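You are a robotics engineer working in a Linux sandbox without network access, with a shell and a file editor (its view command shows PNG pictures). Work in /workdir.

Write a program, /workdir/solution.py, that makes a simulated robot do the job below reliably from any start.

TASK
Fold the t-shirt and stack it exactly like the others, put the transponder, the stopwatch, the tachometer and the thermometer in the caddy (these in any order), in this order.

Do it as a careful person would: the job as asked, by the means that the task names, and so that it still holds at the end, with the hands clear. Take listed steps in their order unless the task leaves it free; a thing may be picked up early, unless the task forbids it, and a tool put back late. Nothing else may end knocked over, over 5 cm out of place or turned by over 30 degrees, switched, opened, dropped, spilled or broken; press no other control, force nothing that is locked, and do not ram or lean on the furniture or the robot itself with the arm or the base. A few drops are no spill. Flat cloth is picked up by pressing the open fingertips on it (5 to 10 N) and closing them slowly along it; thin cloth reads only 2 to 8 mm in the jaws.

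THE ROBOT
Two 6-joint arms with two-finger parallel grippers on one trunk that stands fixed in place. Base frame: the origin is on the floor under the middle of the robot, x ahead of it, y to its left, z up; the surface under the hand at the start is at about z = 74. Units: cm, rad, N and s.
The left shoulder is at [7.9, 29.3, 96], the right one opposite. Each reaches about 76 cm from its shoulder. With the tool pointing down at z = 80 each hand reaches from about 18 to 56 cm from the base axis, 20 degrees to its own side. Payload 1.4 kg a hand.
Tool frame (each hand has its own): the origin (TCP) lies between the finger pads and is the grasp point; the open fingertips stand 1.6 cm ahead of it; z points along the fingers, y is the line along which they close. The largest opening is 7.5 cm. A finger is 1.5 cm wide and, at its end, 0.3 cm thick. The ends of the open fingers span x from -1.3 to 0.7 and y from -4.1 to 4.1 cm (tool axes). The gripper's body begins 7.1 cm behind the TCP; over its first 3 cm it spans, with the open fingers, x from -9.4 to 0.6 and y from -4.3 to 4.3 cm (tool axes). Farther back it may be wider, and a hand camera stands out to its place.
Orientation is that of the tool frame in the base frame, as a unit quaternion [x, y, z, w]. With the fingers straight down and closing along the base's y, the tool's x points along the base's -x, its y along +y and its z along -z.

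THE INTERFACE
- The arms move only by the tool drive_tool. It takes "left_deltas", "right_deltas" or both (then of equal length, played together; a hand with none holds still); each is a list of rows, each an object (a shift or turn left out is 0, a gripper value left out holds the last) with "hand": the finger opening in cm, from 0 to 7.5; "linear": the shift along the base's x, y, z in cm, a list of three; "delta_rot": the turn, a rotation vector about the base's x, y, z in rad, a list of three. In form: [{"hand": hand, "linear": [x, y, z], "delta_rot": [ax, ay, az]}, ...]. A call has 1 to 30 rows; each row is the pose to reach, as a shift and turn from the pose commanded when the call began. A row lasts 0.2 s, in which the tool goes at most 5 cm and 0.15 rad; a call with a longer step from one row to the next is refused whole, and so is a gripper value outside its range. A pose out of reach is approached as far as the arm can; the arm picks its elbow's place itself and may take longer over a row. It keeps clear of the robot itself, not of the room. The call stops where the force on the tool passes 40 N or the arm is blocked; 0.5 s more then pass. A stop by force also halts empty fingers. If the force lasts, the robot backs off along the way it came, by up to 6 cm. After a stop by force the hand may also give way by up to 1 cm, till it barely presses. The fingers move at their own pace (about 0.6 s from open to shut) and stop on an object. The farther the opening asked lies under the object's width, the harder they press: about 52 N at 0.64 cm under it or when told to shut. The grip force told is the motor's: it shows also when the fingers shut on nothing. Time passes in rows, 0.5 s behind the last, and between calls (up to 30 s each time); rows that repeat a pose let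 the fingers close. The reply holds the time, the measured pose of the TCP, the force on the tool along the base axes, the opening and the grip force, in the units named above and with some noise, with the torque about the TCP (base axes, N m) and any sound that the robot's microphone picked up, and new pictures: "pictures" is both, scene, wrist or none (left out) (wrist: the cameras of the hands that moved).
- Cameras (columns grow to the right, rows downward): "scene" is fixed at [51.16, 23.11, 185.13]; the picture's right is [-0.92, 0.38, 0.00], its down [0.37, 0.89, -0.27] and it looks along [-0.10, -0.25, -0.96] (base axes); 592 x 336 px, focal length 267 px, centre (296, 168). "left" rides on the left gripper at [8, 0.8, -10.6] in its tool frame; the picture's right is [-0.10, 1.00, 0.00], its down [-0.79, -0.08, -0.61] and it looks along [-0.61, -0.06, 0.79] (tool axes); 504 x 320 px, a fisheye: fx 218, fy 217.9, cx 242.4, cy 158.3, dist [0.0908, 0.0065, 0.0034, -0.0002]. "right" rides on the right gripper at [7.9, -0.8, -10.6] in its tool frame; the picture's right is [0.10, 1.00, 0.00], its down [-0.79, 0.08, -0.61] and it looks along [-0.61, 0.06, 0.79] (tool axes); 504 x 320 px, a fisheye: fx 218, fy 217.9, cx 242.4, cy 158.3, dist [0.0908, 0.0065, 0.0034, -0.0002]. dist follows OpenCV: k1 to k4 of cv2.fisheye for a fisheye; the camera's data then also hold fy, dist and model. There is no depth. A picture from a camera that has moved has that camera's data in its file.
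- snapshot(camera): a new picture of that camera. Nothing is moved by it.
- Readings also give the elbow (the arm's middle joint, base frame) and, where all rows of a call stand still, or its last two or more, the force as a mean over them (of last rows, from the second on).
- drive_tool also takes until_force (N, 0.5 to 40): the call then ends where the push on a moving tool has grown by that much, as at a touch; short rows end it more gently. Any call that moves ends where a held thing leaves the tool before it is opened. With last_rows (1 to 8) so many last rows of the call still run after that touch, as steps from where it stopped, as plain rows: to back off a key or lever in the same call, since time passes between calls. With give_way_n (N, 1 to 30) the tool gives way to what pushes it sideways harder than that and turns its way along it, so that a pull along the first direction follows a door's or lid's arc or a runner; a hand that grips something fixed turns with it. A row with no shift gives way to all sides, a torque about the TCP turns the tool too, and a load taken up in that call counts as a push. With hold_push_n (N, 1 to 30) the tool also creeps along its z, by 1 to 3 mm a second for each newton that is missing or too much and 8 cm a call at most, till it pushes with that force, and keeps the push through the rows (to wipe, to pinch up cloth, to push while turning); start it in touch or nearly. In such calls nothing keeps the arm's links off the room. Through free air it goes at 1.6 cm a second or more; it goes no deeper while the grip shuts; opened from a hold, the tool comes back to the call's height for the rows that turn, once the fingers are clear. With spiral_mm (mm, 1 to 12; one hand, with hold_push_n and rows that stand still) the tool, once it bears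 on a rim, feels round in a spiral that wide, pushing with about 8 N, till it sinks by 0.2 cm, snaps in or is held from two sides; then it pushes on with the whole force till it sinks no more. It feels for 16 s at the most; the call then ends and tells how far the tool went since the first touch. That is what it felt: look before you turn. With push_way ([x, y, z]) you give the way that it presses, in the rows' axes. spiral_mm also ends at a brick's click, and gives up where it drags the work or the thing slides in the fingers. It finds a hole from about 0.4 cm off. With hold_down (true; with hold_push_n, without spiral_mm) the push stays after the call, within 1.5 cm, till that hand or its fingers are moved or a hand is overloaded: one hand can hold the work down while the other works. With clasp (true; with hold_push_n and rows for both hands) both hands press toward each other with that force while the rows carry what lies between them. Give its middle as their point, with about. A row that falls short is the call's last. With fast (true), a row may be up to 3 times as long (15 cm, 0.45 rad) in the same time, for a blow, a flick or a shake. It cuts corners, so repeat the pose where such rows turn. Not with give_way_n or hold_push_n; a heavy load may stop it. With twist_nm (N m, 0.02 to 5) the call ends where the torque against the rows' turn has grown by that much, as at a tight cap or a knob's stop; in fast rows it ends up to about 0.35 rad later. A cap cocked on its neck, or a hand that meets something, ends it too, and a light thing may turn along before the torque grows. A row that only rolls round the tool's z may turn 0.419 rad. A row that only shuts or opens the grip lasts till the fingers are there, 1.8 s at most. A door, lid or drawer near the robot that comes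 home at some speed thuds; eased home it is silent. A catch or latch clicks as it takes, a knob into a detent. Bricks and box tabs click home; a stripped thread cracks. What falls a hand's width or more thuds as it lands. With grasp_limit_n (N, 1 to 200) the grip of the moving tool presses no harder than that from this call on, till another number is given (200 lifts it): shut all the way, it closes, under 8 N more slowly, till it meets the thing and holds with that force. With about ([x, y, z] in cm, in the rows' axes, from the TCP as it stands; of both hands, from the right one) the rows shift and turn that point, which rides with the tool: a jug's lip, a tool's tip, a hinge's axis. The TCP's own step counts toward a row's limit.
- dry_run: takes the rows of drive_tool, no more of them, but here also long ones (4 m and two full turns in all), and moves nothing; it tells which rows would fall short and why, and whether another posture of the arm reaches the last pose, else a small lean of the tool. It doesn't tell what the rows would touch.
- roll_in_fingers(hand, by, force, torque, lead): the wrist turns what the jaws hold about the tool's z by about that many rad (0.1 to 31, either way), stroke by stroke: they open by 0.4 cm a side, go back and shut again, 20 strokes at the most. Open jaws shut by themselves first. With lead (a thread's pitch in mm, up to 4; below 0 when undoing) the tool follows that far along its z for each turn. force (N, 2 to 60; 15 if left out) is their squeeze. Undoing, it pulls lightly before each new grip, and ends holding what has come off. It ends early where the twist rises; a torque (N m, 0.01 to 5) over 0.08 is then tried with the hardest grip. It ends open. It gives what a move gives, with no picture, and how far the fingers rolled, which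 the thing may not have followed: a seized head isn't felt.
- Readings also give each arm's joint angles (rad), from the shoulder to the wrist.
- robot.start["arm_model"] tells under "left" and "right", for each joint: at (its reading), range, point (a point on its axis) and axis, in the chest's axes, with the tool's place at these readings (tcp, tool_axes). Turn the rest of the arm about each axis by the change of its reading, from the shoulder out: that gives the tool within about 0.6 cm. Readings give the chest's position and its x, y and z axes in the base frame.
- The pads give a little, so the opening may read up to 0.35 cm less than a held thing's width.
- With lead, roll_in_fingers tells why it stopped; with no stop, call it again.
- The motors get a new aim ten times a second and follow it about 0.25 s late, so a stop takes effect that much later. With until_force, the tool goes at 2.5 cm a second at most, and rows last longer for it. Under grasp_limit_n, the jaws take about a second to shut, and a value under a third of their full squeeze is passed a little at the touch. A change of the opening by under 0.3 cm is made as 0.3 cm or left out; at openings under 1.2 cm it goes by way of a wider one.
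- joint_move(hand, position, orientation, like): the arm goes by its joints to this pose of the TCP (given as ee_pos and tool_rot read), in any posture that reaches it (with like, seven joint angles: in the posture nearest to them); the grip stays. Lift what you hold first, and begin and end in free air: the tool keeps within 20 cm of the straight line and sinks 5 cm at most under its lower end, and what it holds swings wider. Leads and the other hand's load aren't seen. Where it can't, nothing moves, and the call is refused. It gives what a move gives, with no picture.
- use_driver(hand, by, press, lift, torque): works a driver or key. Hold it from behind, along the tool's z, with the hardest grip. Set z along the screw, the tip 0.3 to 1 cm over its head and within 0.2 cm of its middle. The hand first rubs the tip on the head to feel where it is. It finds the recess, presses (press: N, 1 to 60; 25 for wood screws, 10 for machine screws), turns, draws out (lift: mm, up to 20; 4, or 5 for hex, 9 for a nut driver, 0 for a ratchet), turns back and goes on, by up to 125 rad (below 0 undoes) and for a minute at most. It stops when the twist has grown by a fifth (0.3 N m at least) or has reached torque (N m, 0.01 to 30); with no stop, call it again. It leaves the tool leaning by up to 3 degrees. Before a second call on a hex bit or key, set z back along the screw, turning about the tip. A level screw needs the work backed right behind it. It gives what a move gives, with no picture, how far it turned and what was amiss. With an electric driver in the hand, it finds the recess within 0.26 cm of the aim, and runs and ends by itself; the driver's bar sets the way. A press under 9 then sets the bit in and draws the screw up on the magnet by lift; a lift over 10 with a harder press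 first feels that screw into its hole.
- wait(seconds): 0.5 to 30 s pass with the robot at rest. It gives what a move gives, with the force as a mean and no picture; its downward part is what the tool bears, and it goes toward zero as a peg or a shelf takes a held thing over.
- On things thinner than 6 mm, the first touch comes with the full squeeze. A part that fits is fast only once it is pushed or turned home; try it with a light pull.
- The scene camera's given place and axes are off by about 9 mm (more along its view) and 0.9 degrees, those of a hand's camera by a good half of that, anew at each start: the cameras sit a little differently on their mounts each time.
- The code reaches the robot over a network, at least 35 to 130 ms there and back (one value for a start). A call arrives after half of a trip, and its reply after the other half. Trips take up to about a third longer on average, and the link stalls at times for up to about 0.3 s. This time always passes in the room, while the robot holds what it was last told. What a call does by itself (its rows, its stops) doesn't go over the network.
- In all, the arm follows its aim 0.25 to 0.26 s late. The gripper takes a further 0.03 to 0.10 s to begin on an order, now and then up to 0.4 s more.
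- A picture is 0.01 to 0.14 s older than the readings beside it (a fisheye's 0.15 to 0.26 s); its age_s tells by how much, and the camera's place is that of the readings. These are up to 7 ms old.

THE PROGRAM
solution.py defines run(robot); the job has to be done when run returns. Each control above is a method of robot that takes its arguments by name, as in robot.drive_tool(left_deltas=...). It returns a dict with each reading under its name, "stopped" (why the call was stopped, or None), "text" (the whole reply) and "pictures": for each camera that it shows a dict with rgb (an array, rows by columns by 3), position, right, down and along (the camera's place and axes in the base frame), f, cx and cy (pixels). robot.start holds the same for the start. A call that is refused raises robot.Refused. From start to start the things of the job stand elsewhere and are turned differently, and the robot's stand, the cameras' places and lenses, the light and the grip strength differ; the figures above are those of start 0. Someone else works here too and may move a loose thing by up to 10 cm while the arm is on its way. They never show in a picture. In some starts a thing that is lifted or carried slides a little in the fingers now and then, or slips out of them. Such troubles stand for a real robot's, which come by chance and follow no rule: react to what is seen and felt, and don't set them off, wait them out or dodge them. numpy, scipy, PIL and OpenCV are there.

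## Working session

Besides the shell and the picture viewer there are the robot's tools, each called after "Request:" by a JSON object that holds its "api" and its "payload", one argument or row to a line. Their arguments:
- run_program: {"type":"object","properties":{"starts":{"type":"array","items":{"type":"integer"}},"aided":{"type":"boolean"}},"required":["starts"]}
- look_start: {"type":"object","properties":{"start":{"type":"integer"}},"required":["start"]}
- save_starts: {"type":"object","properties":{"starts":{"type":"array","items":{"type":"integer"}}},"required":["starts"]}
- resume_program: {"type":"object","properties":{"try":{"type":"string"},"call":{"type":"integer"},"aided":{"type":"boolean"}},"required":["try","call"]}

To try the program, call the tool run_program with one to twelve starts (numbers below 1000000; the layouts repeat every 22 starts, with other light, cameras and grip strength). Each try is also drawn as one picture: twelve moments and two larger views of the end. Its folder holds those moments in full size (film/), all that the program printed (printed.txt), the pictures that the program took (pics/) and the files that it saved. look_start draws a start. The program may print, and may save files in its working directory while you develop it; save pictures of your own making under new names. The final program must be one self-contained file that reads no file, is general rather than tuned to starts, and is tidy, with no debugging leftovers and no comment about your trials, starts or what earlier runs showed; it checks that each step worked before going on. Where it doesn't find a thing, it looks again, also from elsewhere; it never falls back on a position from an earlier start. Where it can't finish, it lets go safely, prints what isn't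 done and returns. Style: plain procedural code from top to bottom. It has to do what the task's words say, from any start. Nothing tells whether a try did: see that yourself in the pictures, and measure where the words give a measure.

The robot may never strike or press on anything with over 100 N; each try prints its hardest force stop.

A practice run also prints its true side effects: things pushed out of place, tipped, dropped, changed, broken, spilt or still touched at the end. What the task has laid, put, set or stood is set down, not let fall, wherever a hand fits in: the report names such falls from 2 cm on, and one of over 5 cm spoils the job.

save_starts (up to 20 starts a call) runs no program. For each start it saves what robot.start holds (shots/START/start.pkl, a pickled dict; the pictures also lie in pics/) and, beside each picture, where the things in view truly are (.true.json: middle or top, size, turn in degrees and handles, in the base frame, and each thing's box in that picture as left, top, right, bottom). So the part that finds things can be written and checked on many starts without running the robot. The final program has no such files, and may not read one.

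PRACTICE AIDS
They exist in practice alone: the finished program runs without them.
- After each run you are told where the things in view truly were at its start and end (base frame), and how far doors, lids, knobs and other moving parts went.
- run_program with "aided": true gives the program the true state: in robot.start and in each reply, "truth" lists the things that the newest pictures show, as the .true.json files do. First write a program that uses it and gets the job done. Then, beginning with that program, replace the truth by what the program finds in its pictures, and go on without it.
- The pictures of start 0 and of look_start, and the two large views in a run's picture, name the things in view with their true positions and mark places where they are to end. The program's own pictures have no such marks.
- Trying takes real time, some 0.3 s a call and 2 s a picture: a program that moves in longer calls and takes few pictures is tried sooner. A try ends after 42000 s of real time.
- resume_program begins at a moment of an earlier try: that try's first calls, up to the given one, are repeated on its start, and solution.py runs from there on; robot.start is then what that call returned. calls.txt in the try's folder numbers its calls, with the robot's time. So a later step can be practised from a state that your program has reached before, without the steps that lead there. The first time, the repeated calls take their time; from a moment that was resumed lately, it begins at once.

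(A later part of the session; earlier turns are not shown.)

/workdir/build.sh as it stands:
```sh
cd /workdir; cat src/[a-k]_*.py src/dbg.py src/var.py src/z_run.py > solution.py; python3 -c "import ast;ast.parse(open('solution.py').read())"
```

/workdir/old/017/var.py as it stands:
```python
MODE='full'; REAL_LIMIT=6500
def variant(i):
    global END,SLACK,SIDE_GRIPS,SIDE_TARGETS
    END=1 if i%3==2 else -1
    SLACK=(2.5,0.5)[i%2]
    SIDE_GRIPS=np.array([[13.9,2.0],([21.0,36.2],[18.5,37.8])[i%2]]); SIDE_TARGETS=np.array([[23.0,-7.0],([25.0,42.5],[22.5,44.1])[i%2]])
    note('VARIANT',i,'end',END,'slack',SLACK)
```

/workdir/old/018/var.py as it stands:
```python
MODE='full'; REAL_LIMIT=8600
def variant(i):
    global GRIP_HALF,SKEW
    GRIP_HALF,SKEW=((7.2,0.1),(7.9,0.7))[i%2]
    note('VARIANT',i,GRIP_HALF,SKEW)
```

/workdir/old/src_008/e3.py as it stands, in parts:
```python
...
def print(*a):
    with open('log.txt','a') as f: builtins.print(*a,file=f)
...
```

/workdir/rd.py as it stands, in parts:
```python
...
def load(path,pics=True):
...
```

```bash
cd /workdir && cat src/i_fold.py src/dbg.py src/var.py src/z_run.py
```

```text
# ---------------------------------------------------------------- folding and stacking the shirt

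BANDS = np.arange(5, 42, 6)
CREASE = 23.0
PILE_EDGES = np.array([12.2, 10.75])


def edges_of(mask, frame):
    """Where the cloth ends to the near and to the far side of the frame's middle line, from the hem to the shoulders."""
    u, v = seen_from(frame, outline_of(mask)).T
    return np.array([[side * np.max(side * u[np.abs(v - band) < 2], initial=0) for band in BANDS] for side in (-1, 1)])


def read_strip(rig, mask, white):
    """The frame of the shirt with its sides folded under, and whether it lies straight, whole and of the right width."""
    local, misfit = fit_stretch(mask, NECK, 8, rig["place"])
    slope, foot = np.polyfit(BANDS, edges_of(mask, rig["place"]).mean(0), 1)
    frame = np.append(placed(rig["place"], [foot, 0]), rig["place"][2] - np.arctan(slope))
    off = seen_from(frame, placed(local, NECK)) - NECK
    frame[:2] = placed(frame, [0, off[1]])
    (u, v), halves = seen_from(frame, outline_of(mask)).T, np.abs(edges_of(mask, frame))
    note("STRIP", halves[0], halves[1], "neck", round(misfit, 2), off, "v", np.percentile(v, [0, 8, 100]), "umax", round(np.abs(u).max(), 1), "white", area_of(white), "axis", round(foot, 1), round(slope, 3))
    return frame, (misfit < 0.26 and abs(off[0]) < 2.3 and np.abs(u).max() < 13 and halves.min() > 7 and np.percentile(v, 8) < 3.5
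                   and 9.2 < halves[:, 3:].mean() < 12 and area_of(white) > 25)


def fold_sides(rig):
    """Spreads the shirt, and lays it face up with its sides folded under. Gives the mask and the frame of that strip."""
    done, folded = [("open", False)], False
    for _ in range(24):
        mask, white = look_at_shirt(rig, 1.2 if folded else 0.5)
        frame, score = read_strip(rig, mask, white) if folded else match_shirt(mask)
        if folded and score:
            return mask, frame
        area, face_up = area_of(mask), area_of(white & (np.linalg.norm(PLAN - placed(frame, PRINT_MIDDLE), axis=2) < 9)) > 8
        note_match(frame, score, mask, white, face_up)
        lay = None
        if folded or area > 1280 or area > 1080 and score > 0.5 or area > 650 and fit_stretch(mask, NECK, 12)[1] < NECK_SEEN:
            lay = choose_lay(rig, lays_by_shape(rig, mask, frame, face_up, done))
        if not lay and area > 650 and done[-1][0] != "guess":
            lay = choose_lay(rig, lays_by_corners(rig, mask))
        done.append((lay["name"], lay["over"]) if lay else done[0])
        folded = lay and lay_anew(rig, lay) and lay["name"] == "fold"
        if not lay and (holder := pick_up_corner(rig, mask)):
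            open_up(rig, holder)
    raise GivenUp("the shirt could not be spread and folded")


def stack_strip(rig, mask, frame):
    """Lifts the strip at its middle, so that it hangs in two, and trails it onto the pile, collar up. True if it did."""
    pile, edges = np.array(rig["boxes"]["pile"]), dict(zip(SIDES, edges_of(mask, frame)[:, 3]))
    inward = {"left": frame[2], "right": frame[2] + np.pi}
    spots = {s: (at_height(placed(frame, [edges[s] + SIGN[s] * LAYERS["bite"], CREASE]), TOUCH_LEVEL), inward[s]) for s in SIDES}
    twist = wrapped(pile[2] - np.pi / 2 - frame[2])
    plan, cost = plan_pinch(rig, spots, LAYERS, {s: twist - bearing(s, pile) + bearing(s, spots[s][0]) for s in SIDES}, 2)
    note("STACK cost", round(cost, 2))
    if not pinch(rig, spots, plan, LAYERS):
        return False
    across = {s: seen_from(frame, true_tip(rig, s))[0] - 0.3 * SIGN[s] for s in SIDES}
    yaws = {s: yaw_of(plan[s]) + (frame[2] - yaw_of(plan[s])) % np.pi - np.pi / 2 for s in SIDES}

    def both(middle, z, share, lean=0.5):
        return {s: (at_height(placed([*middle, frame[2] + share * twist], [across[s], 0]), z),
                    tool_axes(yaws[s] + share * twist, lean, inward[s] + share * twist)) for s in SIDES}

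    above, beside = placed(frame, [0, CREASE]), placed(pile, [10, 14])
    carry = [both(above, TABLE + 8, 0, 0), both(above, TABLE + 27, 0, 0.1), both(above, PILE_TOP + 28, 0.3, 0.2),
             both((above + beside) / 2, PILE_TOP + 30, 0.65, 0.3), both(beside, PILE_TOP + 30, 0.95)]
    lay = [both(np.maximum(placed(pile, [x, 0]), [18.8, -np.inf]), PILE_TOP + height, 1)
           for x, height in ((11.8, 28), (12, 24), (5, 20.5), (-4.5, 10), (-9.3, 5.5), (-11.2, 3))]
    if not (glide(rig, carry + lay[:1], (2.5, 3.5, 3, 3.5, 3.5, 2.5)) and peek(rig) and glide(rig, lay[1:], (1.5, 2, 2.5, 2, 1.2))):
        put_down(rig)
        return False
    note("LANDED", {s: true_tip(rig, s) - lay[-1][s][0] for s in spots}, across, peek(rig))
    let_go(rig, {s: 4.5 * SIGN[s] * level(pile[2] + np.pi / 2) for s in SIDES}, 2.4)
    return True


def lies_neatly(rig):
    """Whether nothing juts out beyond the pile, and the top shirt shows its print where the others do."""
    pile, pictures, juts = np.array(rig["boxes"]["pile"]), [], []
    for side in (1, -1):
        above = at_height(placed(pile, [-2, side * PILE_EDGES[1]]), PILE_TOP + 23)
        withdraw(rig, {"left": parked(rig, "left"), "right": pose_at("right", above, pile[2], 0.1)}, {"right": 7.5})
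        pictures.append(take_picture(rig, "right"))
    for picture, way in zip(pictures + [take_picture(rig, "scene")], np.array([[0, 1], [0, -1], [1, 0]])):
        cloth = colour_mask(plan_view(picture, PILE_TOP), "cloth") & covered(placed(pile, CORNERS * (PILE_EDGES + 7)))
        for patch in patches(morph(cloth, cv2.MORPH_OPEN, 2))[:1]:
            juts.append((seen_from(pile, outline_of(patch)) @ way).max() - PILE_EDGES @ np.abs(way))
    prints = [find_mark(picture, "print", pile) for picture in pictures]
    note("JUTS", np.array(juts))
    if any(outline is None for outline in prints):
        return False
    eyes = [picture["position"] for picture in pictures]
    lines = [mark_place("print", outline) - eye for outline, eye in zip(prints, eyes)]
    middle = eyes[0] + np.linalg.lstsq(np.column_stack([lines[0], -lines[1]]), eyes[1] - eyes[0])[0][0] * lines[0]
    off = seen_from(pile, middle) + [4.3, 0]
    note("PRINT", off, round(middle[2] - PILE_TOP, 1))
    return max(juts, default=9) < 2 and abs(off[0]) < 3 and abs(off[1]) < 2 and middle[2] > PILE_TOP + 1


def take_off_pile(rig):
    """The right hand lifts the shirt off the pile again, and it is opened on the table. True if it got hold of it."""
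    pile = np.array(rig["boxes"]["pile"])
    for place in ([6, -4], [0, 0], [0, 6], [-3, -6], [7, 5]):
        spots = {"right": (at_height(placed(pile, place), PILE_TOP + 0.6), pile[2] + np.pi / 2)}
        if pinch(rig, spots, plan_pinch(rig, spots, SHEET)[0], SHEET):
            drive(rig, stage({"right": pose_at("right", at_height(placed(pile, [6, 3]), PILE_TOP + 44))}, step=4))
            open_up(rig, "right")
            return True
    return False


def fold_shirt(rig):
    """Folds and stacks the shirt, and begins anew where that has not come out neatly."""
    rig["place"] = best_place(rig)
    note("PLACE", rig["place"].round(2).tolist(), round(awkwardness(rig, rig["place"]), 1))
    for attempts_left in range(4, -1, -1):
        if stack_strip(rig, *fold_sides(rig)):
            neat = lies_neatly(rig)
            final_look(rig, neat)
            if neat:
                return
            if attempts_left and not take_off_pile(rig):
                break
    raise GivenUp("the shirt is not neatly folded on the pile")

import builtins, pickle, time, types, traceback, zlib
np.set_printoptions(precision=1, suppress=True, linewidth=170, legacy='1.25')
DBG = dict(t0=time.time(), n=0, truth=None)
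def note(*a):
    with open('log.txt', 'a') as f: builtins.print(*a, file=f)
def spy(robot):
    DBG['start'] = robot.start; variant(layout_id(robot) if robot.start.get('truth') else 0)
    def wrap(name):
        def call(**k):
            r = getattr(robot, name)(**k); DBG['calls'] = DBG.get('calls', 0) + 1
            if name == 'dry_run':
                if 'every row' not in r['text']: note('DRY', r['text'][:150])
                return r
            DBG['n'] += 1
            who = '/'.join(f.name for f in traceback.extract_stack()[:-1] if f.filename == spy.__code__.co_filename and f.name not in ('run', 'drive', 'main', 'fold_shirt', 'raw_picture', 'take_picture', '<dictcomp>', '<listcomp>'))
            extra = [l[:170] for l in r['text'].split('\n') if not l.startswith(('left_', 'right_', 'chest', 't:', 'stops so')) and 'joints allow' not in l]
            line = f"#{DBG['n']} t={r.get('t')} real={time.time()-DBG['t0']:.0f} {who}"
            for s in SIDES:
                if s + '_deltas' in k:
                    line += f" {s[0].upper()}{np.array(r[s+'_ee_pos'])} F{np.array(r[s+'_ft_force']).round().astype(int)} g{r[s+'_finger_gap']}/{r[s+'_finger_force']:.0f}"
            note(line, ' !! ' + str(extra) if extra and name != 'snapshot' else '')
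            for x in r.get('truth') or []:
                if 'own_corners' in x and x['name'].startswith('orange') and r['pictures']: DBG['truth'] = x
            save(dict(r, who=who, n=DBG['n'], args=k, call=DBG['calls'], **({'rig': {a: b for a, b in DBG['rig'].items() if a not in ('robot', 'reply')}} if name == 'snapshot' and 'middle' in DBG['rig'] else {}))); DBG['last'] = r
            if r.get('t'): DBG['t'] = r['t']
            if name == 'snapshot' and k['camera'] == 'scene' and time.time() - DBG['t0'] > REAL_LIMIT - 2000 * ('spread' in who or 'open_up' in who) and 'stack' not in who and 'neatly' not in who: raise GivenUp('time')
            return r
        return call
    def save(r):
        r = dict(r, pictures={c: dict(p, rgb=cv2.imencode('.png', p['rgb'], [cv2.IMWRITE_PNG_COMPRESSION, 1])[1]) for c, p in r['pictures'].items()})
        with open('log.pkl', 'ab') as f: pickle.dump(r, f)
    save(dict(robot.start, who='start', n=0, args={}))
    return types.SimpleNamespace(start=robot.start, Refused=robot.Refused, **{n: wrap(n) for n in ('drive_tool', 'snapshot', 'wait', 'dry_run', 'joint_move')})

LAYOUTS={0: {'transponder': [40.1, 29.0], 'stopwatch': [51.9, 40.1], 'tachometer': [40.3, 39.9], 'thermometer': [63.9, 26.0]}, 1: {'transponder': [51.3, 25.2], 'stopwatch': [44.9, 30.3], 'tachometer': [53.6, 36.7], 'thermometer': [60.6, 24.1]}, 2: {'transponder': [43.2, 30.4], 'stopwatch': [44.0, 40.7], 'tachometer': [52.8, 39.0], 'thermometer': [61.3, 30.1]}, 3: {'transponder': [44.0, 33.5], 'stopwatch': [55.4, 50.1], 'tachometer': [51.2, 43.2], 'thermometer': [59.4, 32.2]}, 4: {'transponder': [64.3, 21.9], 'stopwatch': [55.1, 39.6], 'tachometer': [42.2, 31.2], 'thermometer': [48.8, 25.7]}, 5: {'transponder': [46.2, 33.2], 'stopwatch': [59.9, 41.8], 'tachometer':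 [47.4, 55.3], 'thermometer': [57.7, 32.3]}, 6: {'transponder': [43.4, 28.9], 'stopwatch': [53.9, 34.3], 'tachometer': [62.2, 32.8], 'thermometer': [51.7, 26.2]}, 7: {'transponder': [41.6, 33.4], 'stopwatch': [50.6, 48.0], 'tachometer': [49.7, 37.9], 'thermometer': [53.9, 29.7]}, 8: {'transponder': [53.3, 21.9], 'stopwatch': [47.3, 41.0], 'tachometer': [47.1, 32.0], 'thermometer': [62.6, 22.6]}, 9: {'transponder': [47.8, 36.0], 'stopwatch': [43.4, 45.5], 'tachometer': [43.8, 53.5], 'thermometer': [61.8, 34.0]}, 10: {'transponder': [43.1, 40.7], 'stopwatch': [44.0, 50.7], 'tachometer': [66.4, 47.5], 'thermometer': [52.1, 35.9]}, 11: {'transponder': [51.3, 21.9], 'stopwatch': [69.4, 28.3], 'tachometer': [43.7, 43.1], 'thermometer': [59.5, 22.5]}, 12: {'transponder': [45.9, 30.0], 'stopwatch': [44.7, 37.9], 'tachometer': [66.9, 32.7], 'thermometer': [53.4, 23.9]}, 13: {'transponder': [41.9, 23.9], 'stopwatch': [52.1, 37.2], 'tachometer': [65.7, 27.5], 'thermometer': [48.0, 23.3]}, 14: {'transponder': [56.2, 19.4], 'stopwatch': [47.8, 42.8], 'tachometer': [51.5, 33.6], 'thermometer': [61.8, 23.6]}, 15: {'transponder': [42.2, 29.0], 'stopwatch': [47.4, 44.8], 'tachometer': [57.9, 39.3], 'thermometer': [49.7, 28.8]}, 16: {'transponder': [44.6, 36.3], 'stopwatch': [62.5, 38.0], 'tachometer': [42.8, 50.6], 'thermometer': [52.1, 33.4]}, 17: {'transponder': [47.2, 23.6], 'stopwatch': [52.3, 41.1], 'tachometer': [55.1, 31.9], 'thermometer': [56.5, 19.5]}, 18: {'transponder': [45.7, 36.2], 'stopwatch': [46.4, 50.7], 'tachometer': [63.7, 41.1], 'thermometer': [62.3, 32.1]}, 19: {'transponder': [47.6, 34.7], 'stopwatch': [43.3, 43.0], 'tachometer': [55.9, 48.2], 'thermometer': [58.5, 35.2]}, 20: {'transponder': [44.9, 24.9], 'stopwatch': [68.3, 37.4], 'tachometer': [44.5, 34.4], 'thermometer':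 [53.0, 24.9]}, 21: {'transponder': [48.0, 25.8], 'stopwatch': [56.1, 42.5], 'tachometer': [50.1, 33.9], 'thermometer': [68.3, 23.1]}}
def layout_id(robot):
    T={x['name']:x for x in robot.start['truth']}
    return min(LAYOUTS,key=lambda i:np.mean([np.linalg.norm(np.subtract(T[n]['centre'][:2],p)) for n,p in LAYOUTS[i].items() if n in T]))
def brief():
    t=DBG['truth']
    return t and ' '.join(f"{n}{np.array(p)}" for n,p in zip('ABCDN',t['own_corners']+[t['neck']]))+f" top {t['top_z']} open {t['lies_open']}"

def note_survey(rig):
    T={x['name']:x for x in (DBG['start'].get('truth') or [])[::-1]}
    for n,b in rig['boxes'].items():
        t=T.get({'pile':'folded club t-shirt'}.get(n,n))
        if n!='plate': note('BOX',n,np.array(b),t and ('err',np.array(b[:2])-t['centre'][:2],round((np.degrees(b[2])-t['yaw']+45)%90-45,1)))
def note_match(frame,agreement,mask,white,face_up):
    note('MATCH',frame.round(2).tolist(),'agree',round(float(agreement),2),'area',area_of(mask),'white',area_of(white),face_up)
def peek(rig):
    for c in ('scene','left','right'): rig['robot'].snapshot(camera=c)
    note('PEEK',brief()); return True
def final_look(rig,neat):
    note('END',neat,brief(),DBG['truth'] and DBG['truth']['corners'],[(x['centre'],x['yaw']) for x in DBG['last'].get('truth') or [] if x['name'].startswith('folded')])
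def note_rig(rig): DBG['rig']=rig
def note_items(rig,names,*a):
    T={x['name']:x for x in DBG['last'].get('truth') or []}
    note('ITEMS',*a,*[f"{n[:3]}{np.array(rig['boxes'][n][:2])}"+(f"e{np.array(rig['boxes'][n][:2])-T[n]['centre'][:2]}a{(np.degrees(rig['boxes'][n][2])-T[n]['yaw']+90*(n=='transponder'))%180-90:.0f}t{T[n]['tilt']}" if n in T else '') for n in sorted(names)+['caddy']*(not a)])
MODE='full'; REAL_LIMIT=8000
def variant(i):
    global BIAS
    BIAS=(0.15,-0.15)[i%2]; LAYERS['bite']=(2.4,3.2)[i//2%2]
    note('VARIANT',i,BIAS,LAYERS)

# ---------------------------------------------------------------- the job


def run(robot):
    robot = spy(robot)
    rig = {"robot": robot, "reply": robot.start, "boxes": {"plate": ROBOT_PLATE, "bound": (0, 300, 0, 1, 1, 0)},
           "shut on cloth": set(), "failed grips": [],
           "fixes": {"scene": np.zeros(6), "left": np.zeros(12), "right": np.zeros(12)}}
    rig["aim"] = {s: measured(rig, s) for s in SIDES}
    note_rig(rig)
    try:
        survey(rig)
    except GivenUp as reason:
        print("Nothing is done:", reason)
        return
    for step in (make_room, fold_shirt, fill_caddy):
        try:
            step(rig)
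        except GivenUp as reason:
            print("Not done:", reason)
    overview(rig)
```

```bash
cd /workdir && cat src/e_shape.py src/f_room.py
```

```text
# ---------------------------------------------------------------- the shirt's shape

CELL = 0.25
COMPLEX = np.array([1, 1j])
NECK_SEEN = 0.16
PLAN = np.stack(np.meshgrid(np.arange(12, 88, CELL), np.arange(-62, 62, CELL)), -1)
# The flat shirt: across from its middle line, and up from its hem.
HEM_CORNER, ARMPIT, CUFF_BOTTOM, CUFF_TOP = np.array([[15.9, 0], [17.5, 28], [21.3, 27.7], [26.4, 36]])
SHOULDER, NECK_SIDE, NECK, PRINT_MIDDLE = np.array([[15.5, 42.7], [5.6, 47], [0, 45.7], [0, 29]])
HALF_SHIRT = np.array([HEM_CORNER, ARMPIT, CUFF_BOTTOM, CUFF_TOP, SHOULDER, NECK_SIDE, [2.4, 45.9]])
SHIRT = np.vstack([[0, 0], HALF_SHIRT, NECK, HALF_SHIRT[::-1] * [-1, 1]])
HALF_DOUBLED = np.array([HEM_CORNER, ARMPIT, [22, 29.5], [23, 38], [18, 38], [14, 35]])
DOUBLED = [np.minimum(SHIRT, [np.inf, 33]), np.vstack([HALF_DOUBLED, HALF_DOUBLED[::-1] * [-1, 1]])]


def plan_view(picture, z):
    """The picture's colours on the cells of the plan, taken to lie at the height z."""
    return sample(balanced(picture), project(picture, np.dstack([PLAN, np.full(PLAN.shape[:2], z)])))


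def cells(points):
    return np.clip(np.round((np.asarray(points)[..., :2] - PLAN[0, 0]) / CELL).astype(np.int32),
                   0, np.array(PLAN.shape[1::-1], np.int32) - 1)


def value_at(image, points):
    index = cells(points)
    return image[index[..., 1], index[..., 0]]


def covered(polygon):
    return cv2.fillPoly(np.zeros(PLAN.shape[:2], np.uint8), [cells(polygon)], 1) > 0


def area_of(mask):
    return mask.sum() * CELL ** 2


def rim(polygon, spacing=0.5):
    """Evenly spaced points round a counterclockwise polygon, and their outward normals."""
    closed = np.vstack([polygon, polygon[:1]])
    run = np.append(0, np.cumsum(np.linalg.norm(np.diff(closed, axis=0), axis=1)))
    points = np.column_stack([np.interp(np.arange(0, run[-1], spacing), run, closed[:, i]) for i in (0, 1)])
    along = ndimage.gaussian_filter1d(points, 0.6 / spacing, axis=0, order=1, mode="wrap")
    return points, along[:, ::-1] * [1, -1] / np.maximum(np.linalg.norm(along, axis=1, keepdims=True), 1e-9)


SHIRT_RIM = rim(SHIRT)


def outline_of(mask):
    """The outer edge of a mask of the plan, counterclockwise."""
    contour = max(cv2.findContours(mask.astype(np.uint8), cv2.RETR_EXTERNAL, cv2.CHAIN_APPROX_NONE)[0], key=len)
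    return ndimage.gaussian_filter1d(PLAN[0, 0] + CELL * contour[::-1, 0], 1.0, axis=0, mode="wrap")


def placed(frame, points):
    """Points given in a frame (x, y, angle), in the base frame."""
    return np.asarray(points, float) @ turn(frame[2] * UP)[:2, :2].T + frame[:2]


def seen_from(frame, points):
    return (np.asarray(points, float)[..., :2] - frame[:2]) @ turn(frame[2] * UP)[:2, :2]


def refined(model, edge, frame, widths):
    """The frame moved till the model's rim lies on the edge, and how well each point of the rim agrees."""
    frame, tree = np.array(frame, float), spatial.cKDTree(np.hstack([edge[0], 2 * edge[1]]))
    for width in widths:
        points, normals = placed(frame, model[0]), placed(frame * [0, 0, 1], model[1])
        distance, nearest = tree.query(np.hstack([points, 2 * normals]))
        weight, arm = np.exp(-0.5 * (distance / width) ** 2), points - frame[:2]
        slope = np.column_stack([normals, arm[:, 0] * normals[:, 1] - arm[:, 1] * normals[:, 0]])
        frame += np.linalg.solve((slope.T * weight) @ slope + np.diag([0.1, 0.1, 10]),
                                 (slope.T * weight) @ ((edge[0][nearest] - points) * normals).sum(1))
    return frame, weight


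def fit_stretch(mask, centre, radius, frame=None):
    """Finds the shirt's rim round centre on the cloth's edge, about where the frame has it.

    Gives the frame of the shirt as that stretch shows it, and how badly it fits."""
    (points, normals), part = rim(outline_of(mask)), np.linalg.norm(SHIRT_RIM[0] - centre, axis=1) < radius
    index = (np.arange(len(points))[:, None] + np.flatnonzero(part)) % len(points)
    turns = (normals @ COMPLEX)[index] / (SHIRT_RIM[1][part] @ COMPLEX)
    angles, middles, middle = np.angle(turns.mean(1)), points[index].mean(1), SHIRT_RIM[0][part].mean(0)
    misfits = wrapped(np.angle(turns) - angles[:, None]).std(1)
    if frame is not None:
        misfits += (0.015 * np.maximum(np.linalg.norm(middles - placed(frame, middle), axis=1) - 4, 0)
                    + 0.3 * np.maximum(np.abs(wrapped(angles - frame[2])) - 0.3, 0))
    best = misfits.argmin()
    return np.append(middles[best] - placed([0, 0, angles[best]], middle), angles[best]), misfits[best]


def likely_frames(model, edge, angles):
    """The frames, at these angles, that put most of the model's rim on parts of the edge that run the same way."""
    guesses = []
    for angle in angles:
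        points, normals = (placed([0, 0, angle], part[::3]) for part in model)
        i, j = np.nonzero(normals @ edge[1].T > 0.94)
        origins = np.clip(np.round((edge[0][j] - points[i]) / 1.5).astype(int) + 90, 0, 199)
        votes = cv2.blur(np.bincount(origins @ [200, 1], minlength=40000).reshape(200, 200).astype(np.float32), (3, 3))
        for _ in range(2):
            x, y = np.unravel_index(votes.argmax(), votes.shape)
            guesses.append((votes[x, y], 1.5 * (x - 90), 1.5 * (y - 90), angle))
            votes[max(x - 4, 0):x + 5, max(y - 4, 0):y + 5] = 0
    return [guess[1:] for guess in sorted(guesses)[-30:]]


def match_shirt(mask):
    """The frame in which the shirt, flat or with its shoulders doubled over, best explains the cloth's edge; and how well."""
    edge, (neck, misfit), fits = rim(outline_of(mask)), fit_stretch(mask, NECK, 12), []
    angles = neck[2] + np.arange(-0.4, 0.45, 0.1) if misfit < NECK_SEEN else np.arange(0, 2 * np.pi, 0.1)
    for shape in [SHIRT] if misfit < NECK_SEEN else [SHIRT] + DOUBLED:
        model = rim(shape)
        for guess in likely_frames(model, edge, angles):
            frame, weight = refined(model, edge, guess, (3, 2, 1.5, 1.2, 1.2))
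            inside = covered(placed(frame, shape))
            fits.append((frame, weight @ (1 + 0.6 * (model[0][:, 1] > ARMPIT[1] - 4)) / len(edge[0])
                         - area_of(mask & ~inside) / 600 - area_of(inside & ~mask) / 4000))
    return max(fits, key=lambda fit: fit[1])




# ---------------------------------------------------------------- surveying the table

PILE_HALF, PILE_TOP = np.array([11.4, 10.3]), TABLE + 4.1
CADDY_HALF, CADDY_TOP = np.array([8.0, 8.0]), TABLE + 3.5
BASKET_TOP = TABLE + 8.5
ROBOT_PLATE = (4.0, 0.0, 0.0, 13.5, 43.0, 89.0)
CORNERS = np.array([[1, -1], [1, 1], [-1, 1], [-1, -1]])


class GivenUp(Exception):
    """A part of the job cannot be done."""


def at_height(point, z):
    return np.array([point[0], point[1], z], float)


def footprint(picture, name, top):
    """The cells on which something of this colour and height stands."""
    views = [plan_view(picture, z) for z in (TABLE + 0.6, top - 0.4)]
    if name == "dark":
        masks = [(rgb.max(2) < 72) & (rgb.max(2) > 0) & (np.ptp(rgb, axis=2) < 30) for rgb in views]
    else:
        masks = [colour_mask(rgb, name) for rgb in views]
    return np.logical_and(*(ndimage.binary_fill_holes(morph(mask, cv2.MORPH_CLOSE, 2)) for mask in masks))


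def fit_rectangle(mask, half, centre):
    """The frame of a rectangle near centre whose sides lie on the mask's edge, and the share of them that do."""
    model, edge = rim(CORNERS * half), rim(outline_of(mask))
    frame, weight = max((refined(model, edge, [*centre[:2], angle], (4, 3, 2, 1.5, 1, 1)) for angle in (0, 0.5, -0.5)),
                        key=lambda fit: fit[1].sum() - abs(fit[0][2]))
    return frame, weight.mean()


def find_pile(picture, near):
    for patch in patches(morph(footprint(picture, "cloth", PILE_TOP), cv2.MORPH_OPEN, 6), 250 / CELL ** 2):
        if value_at(patch, near):
            frame, share = fit_rectangle(patch, PILE_HALF, near)
            if share > 0.45:
                return (*frame, *PILE_HALF, PILE_TOP)
    return None


def find_caddy(picture):
    dark = footprint(picture, "dark", CADDY_TOP) & (PLAN[..., 0] > 18)
    fits = [fit_rectangle(morph(patch, cv2.MORPH_DILATE, 8) & dark, CADDY_HALF, PLAN[patch].mean(0))
            for patch in patches(morph(dark, cv2.MORPH_OPEN, 18), 120 / CELL ** 2)]
    frame, share = max(fits, key=lambda fit: fit[1], default=(None, 0))
    return (*frame, *CADDY_HALF, CADDY_TOP) if share > 0.55 else None


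def box_round(points, top):
    centre, size, degrees = cv2.minAreaRect(np.asarray(points, np.float32))
    return (*centre, np.radians(degrees), size[0] / 2, size[1] / 2, top)


def overview(rig):
    """Draws both hands in before the chest, where they hide neither the pile nor the caddy."""
    withdraw(rig, {s: pose_at(s, [21, 14 * SIGN[s], 103], -0.5 * SIGN[s]) for s in SIDES}, {s: 0 for s in SIDES})


def find_marks(pictures, fixes):
    """Outlines of the instruments and the pile's print, each from the first picture that shows it whole."""
    marks = {}
    for picture, name in itertools.product(pictures, MARK_HEIGHT):
        if name not in marks:
            outline = find_mark(corrected(picture, fixes[picture.get("side", "scene")]), name)
            if outline is not None:
                marks[name] = outline
    return marks


def survey(rig):
    """Calibrates the cameras against each other and finds the pile, the caddy and all that is in the way."""
    overview(rig)
    pictures = [raw_picture(rig, "scene"), rig["robot"].start["pictures"]["scene"]]
    places = {name: mark_place(name, outline) for name, outline in find_marks(pictures, rig["fixes"]).items()}
    instruments = [place for name, place in places.items() if name != "print"]
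    targets = {"left": np.mean(instruments, 0) if instruments else ARM_BASE["left"] + [45, 0, 0],
               "right": places.get("print", ARM_BASE["right"] + [20, 0, 0])}
    views = {"left": ((-16, -4, 26, 0), (-1, -4, 13, 0), (-6, -8, 14, 0.6), (-18, -2, 24, 0.25)),
             "right": ((1, 0, 29, 0), (1, 3, 16, 0), (4, 5, 20, -1.2), (13, 22, 25, 1.1))}
    for i in range(4):
        drive(rig, *free_way(rig, {s: pose_at(s, at_height(targets[s], TABLE) + views[s][i][:3], views[s][i][3])
                                   for s in SIDES}))
        pictures += [raw_picture(rig, s) for s in SIDES]
    places = {name: mark_place(name, outline) for name, outline in find_marks(pictures, rig["fixes"]).items()}
    if "print" not in places:
        raise GivenUp("the pile of folded shirts was not found")
    rig["fixes"] = calibrate(pictures, places)
    for name, outline in find_marks(pictures, rig["fixes"]).items():
        if name != "print":
            rig["boxes"][name] = box_round(outline, TABLE + 2)
    for picture in (corrected(p, rig["fixes"][p.get("side", "scene")]) for p in pictures):
        if "pile" not in rig["boxes"] and (box := find_pile(picture, places["print"] + [5.3, 0, 0])):
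            rig["boxes"]["pile"] = box
        if "caddy" not in rig["boxes"] and (box := find_caddy(picture)):
            rig["boxes"]["caddy"] = box
        if "basket" not in rig["boxes"]:
            for patch in patches(morph(footprint(picture, "basket", BASKET_TOP), cv2.MORPH_OPEN, 6), 2500)[:1]:
                rig["boxes"]["basket"] = box_round(PLAN[morph(patch, cv2.MORPH_DILATE, 7)], BASKET_TOP + 2)
    if not {"pile", "caddy"} <= set(rig["boxes"]):
        raise GivenUp("the pile or the caddy was not found")
    outermost = max(placed(np.array(box), CORNERS * box[3:5])[:, 1].max()
                    for name, box in rig["boxes"].items() if name not in ("plate", "bound"))
    rig["boxes"]["bound"] = (50, max(outermost, rig["boxes"]["caddy"][1] + 17) + 20, 0, 60, 20, 200)
    rig["middle"] = (rig["boxes"]["pile"][1] + PILE_HALF[1] + rig["boxes"]["caddy"][1] - CADDY_HALF[1]) / 2
    note_survey(rig)


def parked(rig, side):
    beside = rig["boxes"]["caddy"][1] + 4 if side == "left" else rig["boxes"]["pile"][1] - 2
    return pose_at(side, [22, beside, 101], 0)


def shirt_mask(rig, picture, height=0.5):
    """The cells that the loose shirt covers, and those of them that show its white print."""
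    rgb, pile = plan_view(picture, TABLE + height), np.array(rig["boxes"]["pile"])
    cloth = colour_mask(rgb, "cloth") & (PLAN[..., 1] > pile[1])
    for z in (TABLE, PILE_TOP):
        corners = [at_height(corner, z) for corner in placed(pile, CORNERS * (PILE_HALF + 1))]
        cloth &= ~covered(on_level(picture, project(picture, corners), TABLE + height))
    found = patches(morph(cloth, cv2.MORPH_OPEN, 2), 60 / CELL ** 2)
    if not found:
        return None, None
    mask = ndimage.binary_fill_holes(found[0])
    return mask, mask & ~cloth & (rgb.min(2) > 100)


def look_at_shirt(rig, height=0.5):
    """Parks the hands and looks at the loose shirt from above, or else with the hands' cameras."""
    withdraw(rig, {s: parked(rig, s) for s in SIDES})
    for camera in ("scene",) + SIDES:
        mask, white = shirt_mask(rig, take_picture(rig, camera), height)
        if mask is not None:
            note("LOOK", brief())
            return mask, white
    raise GivenUp("the shirt was not found")
```

```bash
cd /workdir && cat n5.py t6.py fake.py summ.py sub.py; ls; ls runs | tail -30
```

```text
# decisions of the policy on logged looks
from view6 import *
D=[o for o in pickle.load(open('v/ds2.pkl','rb')) if 'fold_packet' not in o['who'] and re.match(sys.argv[1],o['tag'])]
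ims=[]; places={}; import time; T=[]
for o in D:
    rig=dict(o['rig']); rig['failed grips']=[]; rig['boxes']={k:v for k,v in rig['boxes'].items() if k not in SLOTS}; rig['aim']={s:parked(rig,s) for s in SIDES}
    key=o['tag'].split('#')[0]; rig['place']=places[key]=places[key] if key in places else best_place(rig); t0=time.time()
    mask,white=o['mask'],o['white']; frame,score=match_shirt(mask); area=area_of(mask); up=area_of(white&(np.linalg.norm(PLAN-placed(frame,PRINT_MIDDLE),axis=2)<9))>8; lay=None
    if area>1280 or area>1080 and score>.5 or area>650 and fit_stretch(mask,NECK,12)[1]<NECK_SEEN: lay=choose_lay(rig,lays_by_shape(rig,mask,frame,up,[]))
    if not lay and area>650: lay=choose_lay(rig,lays_by_corners(rig,mask))
    im,to=canvas(rig,o['pic'],2.3); T.append(time.time()-t0)
    for s,(p,a) in lay['spots'].items() if lay else []:
        c=(0,255,0) if s=='left' else (255,0,0); cv2.circle(im,to(p),3,c,-1); cv2.line(im,to(p),to(p-4.8*level(a)),c)
    cv2.putText(im,o['tag'],(3,10),0,0.35,(0,0,0)); cv2.putText(im,f"{lay['name']}{'*'*int(lay['over'])} {lay['cost']:.1f}" if lay else 'open',(30,139),0,0.42,(0,0,200)); ims.append(im)
sheet(ims,12); print(np.mean(T),max(T))
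import sys,time,os; sys.path.insert(0,'/workdir')
import numpy as np,pickle
from fake import *
from replay import program
ns=program(); globals().update({k:v for k,v in ns.items() if not k.startswith('__')})
ns['JOINT_STIFFNESS']*=1e3
V='-v' in sys.argv
if V: ns['note']=print
ns['peek']=ns['final_look']=lambda *r:True
ns['hanging_length']=lambda p,t:48; ns['find_pile']=lambda *a:None
ns['take_picture']=lambda r,c:r['robot'].start['pictures']['scene']
def poly(fr,P): return covered(placed(fr,np.array(P,float)))
for st in map(int,[a for a in sys.argv[1:] if a!='-v']):
    f,rig=true_rig(ns,st); rng=np.random.default_rng(st+int(os.environ.get('SEED',0))); y=rig['middle']; [rig['boxes'].pop(n) for n in SLOTS if rig['boxes'][n][1]<y+29]; ns['variant'](st)
    P=rig['boxes']['pile']; rig['boxes']['basket']=(P[0]+31.5,P[1]+3,0,15.5,12,84.5)
    S=dict(mask=np.linalg.norm(PLAN-[44,y],axis=2)<11,white=np.zeros(PLAN.shape[:2],bool),n=0,k=0,seq=[])
    print('--',st,'middle',round(y,1))
    def sm(rig,p,h=0):
        if rig['shut on cloth']:
            h=list(rig['shut on cloth'])[0]; return poly(np.array([47,y,0]),[[-6,-14*SIGN[h]],[6,-14*SIGN[h]],[6,20*SIGN[h]],[-6,20*SIGN[h]]]),None
        return S['mask'],S['white']
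    def put(fr,up): S.update(fr=fr,up=up,mask=poly(fr,SHIRT),white=poly(fr,CORNERS*4+[0,29])&bool(up),n=0); S['seq'].append(f"{fr[2]:.1f}{'U' if up else ''}")
    def ou(rig,h):
        open_up(rig,h); a=rng.uniform(-.5,.5)+np.pi*rng.integers(2); put(np.r_[[44,y]-placed([0,0,a],[0,24]),a],rng.integers(2))
    def rl(rig,options):
        got=[]; ns['note']=lambda *a:(got.append(a),V and print(*a)); ok=relay(rig,options); ns['note']=print if V else lambda *a:0
        if not ok: print('   NO RELAY',S['fr']); return False
        _,ends,drops,over=[a for a in got if a[0]=='RELAY'][0]
        k=min(range(len(options)),key=lambda i:np.linalg.norm(options[i][2]['left']-ends['left'])+np.linalg.norm(options[i][2]['right']-ends['right']))%4
        put([rig['places'][1],rig['places'][0],np.array([23.5,y+3,.1-np.pi/2]),np.array([64,y,np.pi/2])][k],bool(S['up'])!=over); return True
    def fs(rig,m,fr,side):
        fold_side(rig,m,fr,side) or print('   NO SIDE'); S['n']+=1
        S['mask']=poly(S['fr'],STRIP if S['n']>1 else np.vstack([STRIP_HALF*[side,1],HALF_SHIRT[::-1]*[-side,1]]))
    def fh(rig,m,fr):
        fold_hem(rig,m,fr) or print('   NO HEM'); P=STRIP.copy(); P[:,1]=np.maximum(P[:,1],23.5); S['mask']=poly(S['fr'],P)
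    def ln(rig):
        lies_neatly(rig); S['k']+=1; return S['k']>1-st%2
    ns.update(shirt_mask=sm,open_up=ou,relay=rl,fold_side=fs,fold_hem=fh,lies_neatly=ln)
    t=time.time()
    try: ns['fold_shirt'](rig)
    except GivenUp as e: print('   GIVEN UP',e)
    print('   sim',f.r['t'],'cpu',round(time.time()-t,1),*S['seq'])
# kinematic stand-in for the robot: checks step limits, reach and clearances of a program's rows
import pickle,json,numpy as np,traceback
from scipy.spatial.transform import Rotation
class Refused(Exception): pass
class Fake:
    Refused=Refused
    def __init__(s,ns,start=0):
        s.ns=ns; s.start=pickle.load(open(f'/workdir/shots/{start}/start.pkl','rb'))
        s.start['truth']=json.load(open(f'/workdir/shots/{start}/pics/000_scene.true.json'))['things']; s.r=dict(s.start); s.rig=None; s.rows=[]
    def drive_tool(s,**k):
        ns=s.ns; r=dict(s.r,text='',pictures={},stopped=None); tr={}
        who='/'.join(f.name for f in traceback.extract_stack()[:-1] if f.filename=='sol' and f.name not in('drive','fold_shirt','spread_shirt'))
        worst=(0,)
        for side in ('left','right'):
            p=np.array(r[side+'_ee_pos']); R=Rotation.from_quat(r[side+'_tool_rot']); a=(p,R); tr[side]=[(p,R.as_matrix())]
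            for row in k.get(side+'_deltas',[]):
                b=(p+row['linear'],Rotation.from_rotvec(row['delta_rot'])*R); f=3 if k.get('fast') else 1
                assert np.linalg.norm(b[0]-a[0])<=5*f and (b[1]*a[1].inv()).magnitude()<=.15*f,'step '+who
                m=ns['joints_for'](side,b[0],b[1].as_matrix())
                if m[1]<worst[0]: worst=(round(m[1],2),side,b[0],m[0].round(2).tolist())
                a=b; tr[side].append((b[0],b[1].as_matrix()))
                if 'hand' in row: r[side+'_finger_gap']=max(row['hand'],0.3)
            r[side+'_ee_pos']=a[0].tolist(); r[side+'_tool_rot']=a[1].as_quat().tolist()
        if worst[0]<0: print('   REACH',*worst,who)
        n=max(len(v) for v in tr.values()); r['t']=round(r['t']+0.2*n+0.4,1)
        B=[{x:ns['arm_balls'](x,v[min(i,len(v)-1)]) for x,v in tr.items()} for i in range(n)]
        g=min(ns['arm_gaps'](b).min() for b in B)
        if g<2.3: print('   GAP',round(g,1),who,[round(ns['arm_gaps'](b).min()) for b in B])
        if s.rig:
            g=min((ns['room_gaps']([bx],b[x]).min(),nm,x) for b in B for x in b if x+'_deltas' in k for nm,bx in s.rig['boxes'].items())
            if g[0]<-1: print('   ROOM',round(g[0],1),*g[1:],who)
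        s.rows.append((who,tr)); s.r=r; return r
    def snapshot(s,camera): return dict(s.r,pictures={camera:s.start['pictures'][camera]})
    def dry_run(s,**k): return dict(text='every row is in reach')
    def wait(s,seconds): return s.r
def true_rig(ns,st):
    from replay import new_rig
    f=Fake(ns,st); rig=new_rig(ns,f); f.rig=rig; T={}
    for k in (st,st+22,st-22):
        try:
            for c in ('scene','left','right'):
                for x in json.load(open(f'/workdir/shots/{k}/pics/000_{c}.true.json'))['things']: T.setdefault(x['name'],x)
        except FileNotFoundError: pass
    for n,x in T.items():
        if 'foot_top_z' in x:
            n={'folded club t-shirt':'pile'}.get(n,'basket' if 'basket' in n else n)
            rig['boxes'][n]=(*x['centre'][:2],np.radians(x['yaw']+90),x['size'][1]/2,x['size'][0]/2,x['foot_top_z'][1])
    B=rig['boxes']; outermost=max(ns['placed'](np.array(b),ns['CORNERS']*b[3:5])[:,1].max() for n,b in B.items() if n not in('plate','bound'))
    B['bound']=(50,max(outermost,B['caddy'][1]+17)+20,0,60,20,200)
    rig['middle']=(B['pile'][1]+10.3+B['caddy'][1]-8)/2
    return f,rig
import sys,re
# compact flow of a run's log
run=sys.argv[1]
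for s in sys.argv[2:]:
    out=[]
    for l in open(f'runs/{run}_start{s}/log.txt'):
        l=l.strip()
        if l.startswith('#'):
            n=l.split()[0]; who=l.split()[3]
            if '!!' in l and 'caddy' not in who: out.append(f"{n}!{'/'.join(who.split('/')[-2:])}:"+re.sub(r"; the commanded.*|\(the readings.*|out of reach, approached as far as the arm can|\(1 is at the shoulder\)|[\[\]']","",l.split('!!')[1])[:70])
            last=n
            if 'caddy' not in who and 'overview' not in who: t=l.split()[1:3]
        elif l.startswith('LOOK'): out.append(f"|{last}")
        elif l.startswith('MATCH'): w=l.split(); out.append(f"a{float(w[3][:-1])%6.283:.1f} A{float(w[7]):.0f}{'U' if w[-1]=='True' else ''}")
        elif l.startswith('LENGTH'): out.append('L%.0f'%float(l.split()[1]))
        elif l.startswith('RELAY'): out.append('Ro' if l.endswith('True') else 'R')
        elif l.startswith('FLAT'): w=re.findall(r'[\d.]+',l); float(w[0])<60 and out.append('f'+','.join(f'{float(x):.0f}' for x in w))
        elif l.startswith(('FOLD','STACK')): out.append(l.split()[0])
        elif l.startswith(('PACKET','JUTS','PRINT','REFUSED')): out.append(l[:40])
        elif l.startswith('END'): out.append(l[:9])
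    print(s,':',' '.join(out),*t)
def sub(f,a,b):
    f='/workdir/src/'+f; s=open(f).read(); assert s.count(a)==1,(f,s.count(a),a); open(f,'w').write(s.replace(a,b))
def fn(f,name,new):
    import re
    f='/workdir/src/'+f; s=open(f).read(); m=re.search(r'^def '+name+r'\(.*?(?=^\S|\Z)',s,re.S|re.M); assert m,name
    open(f,'w').write(s[:m.start()]+(new.strip('\n')+'\n\n\n' if new else '')+s[m.end():])
build.sh
cal1.py
cal2.py
cal3.py
cal4.py
cal5.py
cal6.py
ds.py
ds2.py
e1.py
e2.py
ev.py
exp_dry.py
fake.py
fitballs.py
fitballs2.py
g2.py
gapchk.py
lay.py
lg.sh
mont.py
mt.py
n1.py
n2.py
n3.py
n4.py
n5.py
old
ortho.py
pics
pinchstat.py
r1.py
rd.py
replay.py
rod.py
runs
sheet.py
shots
si.py
solution.py
src
st.py
start0
sub.py
summ.py
sv.py
sv2.py
t10.py
t4.py
t5.py
t6.py
t7.py
t8.py
t9.py
tpl.py
v
view1.py
view2.py
view3.py
view4.py
view5.py
view6.py
view7.py
view8.py
z1.py
z10.py
z11.py
z12.py
z13.py
z2.py
z3.py
z4.py
z5.py
z6.py
z7.py
z8.py
z9.py
016_start20
016_start21
016_start4
016_start5
016_start8
016_start9
017_start0
017_start1
017_start10
017_start11
017_start2
017_start3
017_start4
017_start5
017_start6
017_start7
017_start8
017_start9
018_start10
018_start11
018_start12
018_start13
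018_start14
018_start15
018_start16
018_start17
018_start18
018_start19
018_start20
018_start21
```

```bash
cd /workdir && export OMP_NUM_THREADS=1 && sh build.sh && cat view6.py && python -c "
import pickle
D=pickle.load(open('v/ds2.pkl','rb')); print(len(D)); print([o['tag'] for o in D][-90:])
"
```

```text
# view6.py run cols scale start:n,n ... calibrated plan views with the pinches that followed
from replay import *
import re,os
ns=program(); globals().update({k:v for k,v in ns.items() if not k.startswith('__')})
def states(run,st):
    f=f'v/st_{run}_{st}.pkl'
    if not os.path.exists(f):
        L=load(f'runs/{run}_start{st}'); last=[r for r in L if 'rig' in r]
        rig=dict(last[-1]['rig']) if last else surveyed(ns,L)[0]; rig.pop('robot',0); rig.pop('reply',0)
        pickle.dump((rig,{r['n']:dict(pic=corrected(r['pictures']['scene'],rig['fixes']['scene']),truth=shirt(r),who=r['who']) for r in L if 'scene' in r['pictures']}),open(f,'wb'))
    return pickle.load(open(f,'rb'))
def canvas(rig,pic,k,z=74.5,mid=None,x0=14,x1=76,w=31):
    mid=rig['middle'] if mid is None else mid
    X,Y=np.meshgrid(np.arange(x1,x0,-1/k),mid+np.arange(w,-w,-1/k),indexing='ij')
    im=np.clip(sample(balanced(pic),project(pic,np.dstack([X,Y,X*0+z])))[...,::-1]*1.3,0,255).astype(np.uint8).copy()
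    return im,lambda p:(int((mid+w-p[1])*k),int((x1-p[0])*k))
def sheet(ims,c):
    ims=ims+[0*ims[0]]*(-len(ims)%c); cv2.imwrite('v/s.png',np.vstack([np.hstack(ims[i:i+c]) for i in range(0,len(ims),c)]))
if __name__=='__main__':
  run=sys.argv[1]; ims=[]
  for a in sys.argv[4:]:
    st,b=a.split(':'); rig,S=states(run,int(st)); txt=open(f'runs/{run}_start{st}/log.txt').read()
    for n in (map(int,b.split(',')) if b else [n for n in S if 'look_at_shirt' in S[n]['who']][1:]):
        im,to=canvas(rig,S[n]['pic'],float(sys.argv[3])); t=S[n]['truth']
        if t:
            for c,p in zip('ABCDN',t['own_corners']+[t['neck']]): cv2.circle(im,to(p),2,(255,255,0),-1); cv2.putText(im,c,to(p),0,0.45,(255,255,0))
        m=re.search(r'^PINCH.*',txt[txt.index(f'#{n} '):],re.M)
        for p in re.findall(r'array\(\[ *([-\d.]+) *, *([-\d.]+) *\]\), ([-\d.]+)',m.group(0)) if m else []:
            p=np.array(p,float); cv2.circle(im,to(p),3,(0,255,0),-1); cv2.line(im,to(p),to(p-4.8*level(p[2])),(0,255,0))
        cv2.putText(im,f"{st}#{n}",(3,15),0,0.5,(0,0,0)); ims.append(im)
  sheet(ims,int(sys.argv[2]))
290
['17.11#91', '17.11#97', '18.10#66', '18.10#75', '18.10#82', '18.10#89', '18.10#96', '18.10#103', '18.10#111', '18.11#81', '18.11#88', '18.11#96', '18.11#103', '18.11#109', '18.11#115', '18.12#79', '18.12#86', '18.12#93', '18.12#100', '18.12#107', '18.12#114', '18.12#120', '18.12#126', '18.13#69', '18.13#76', '18.13#89', '18.13#96', '18.13#103', '18.13#110', '18.13#116', '18.13#122', '18.14#67', '18.14#74', '18.14#81', '18.14#88', '18.14#95', '18.14#102', '18.14#109', '18.14#116', '18.15#52', '18.15#59', '18.15#66', '18.15#73', '18.15#80', '18.15#87', '18.15#94', '18.15#100', '18.15#106', '18.16#62', '18.16#69', '18.16#77', '18.16#84', '18.16#91', '18.16#98', '18.16#105', '18.17#74',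 '18.17#81', '18.17#88', '18.17#95', '18.17#102', '18.17#109', '18.17#116', '18.17#123', '18.18#65', '18.18#72', '18.18#79', '18.18#86', '18.18#94', '18.18#101', '18.18#108', '18.18#115', '18.19#40', '18.19#47', '18.19#60', '18.19#73', '18.19#80', '18.19#87', '18.19#94', '18.20#64', '18.20#71', '18.20#80', '18.20#88', '18.20#95', '18.20#102', '18.21#106', '18.21#113', '18.21#120', '18.21#129', '18.21#136', '18.21#143']
```

```bash
cd /workdir && export OMP_NUM_THREADS=1 && time python n5.py '0?18'
```

```text
0.4125758737325668 1.1432061195373535
real	0m35.090s
user	0m34.570s
sys	0m0.695s
```

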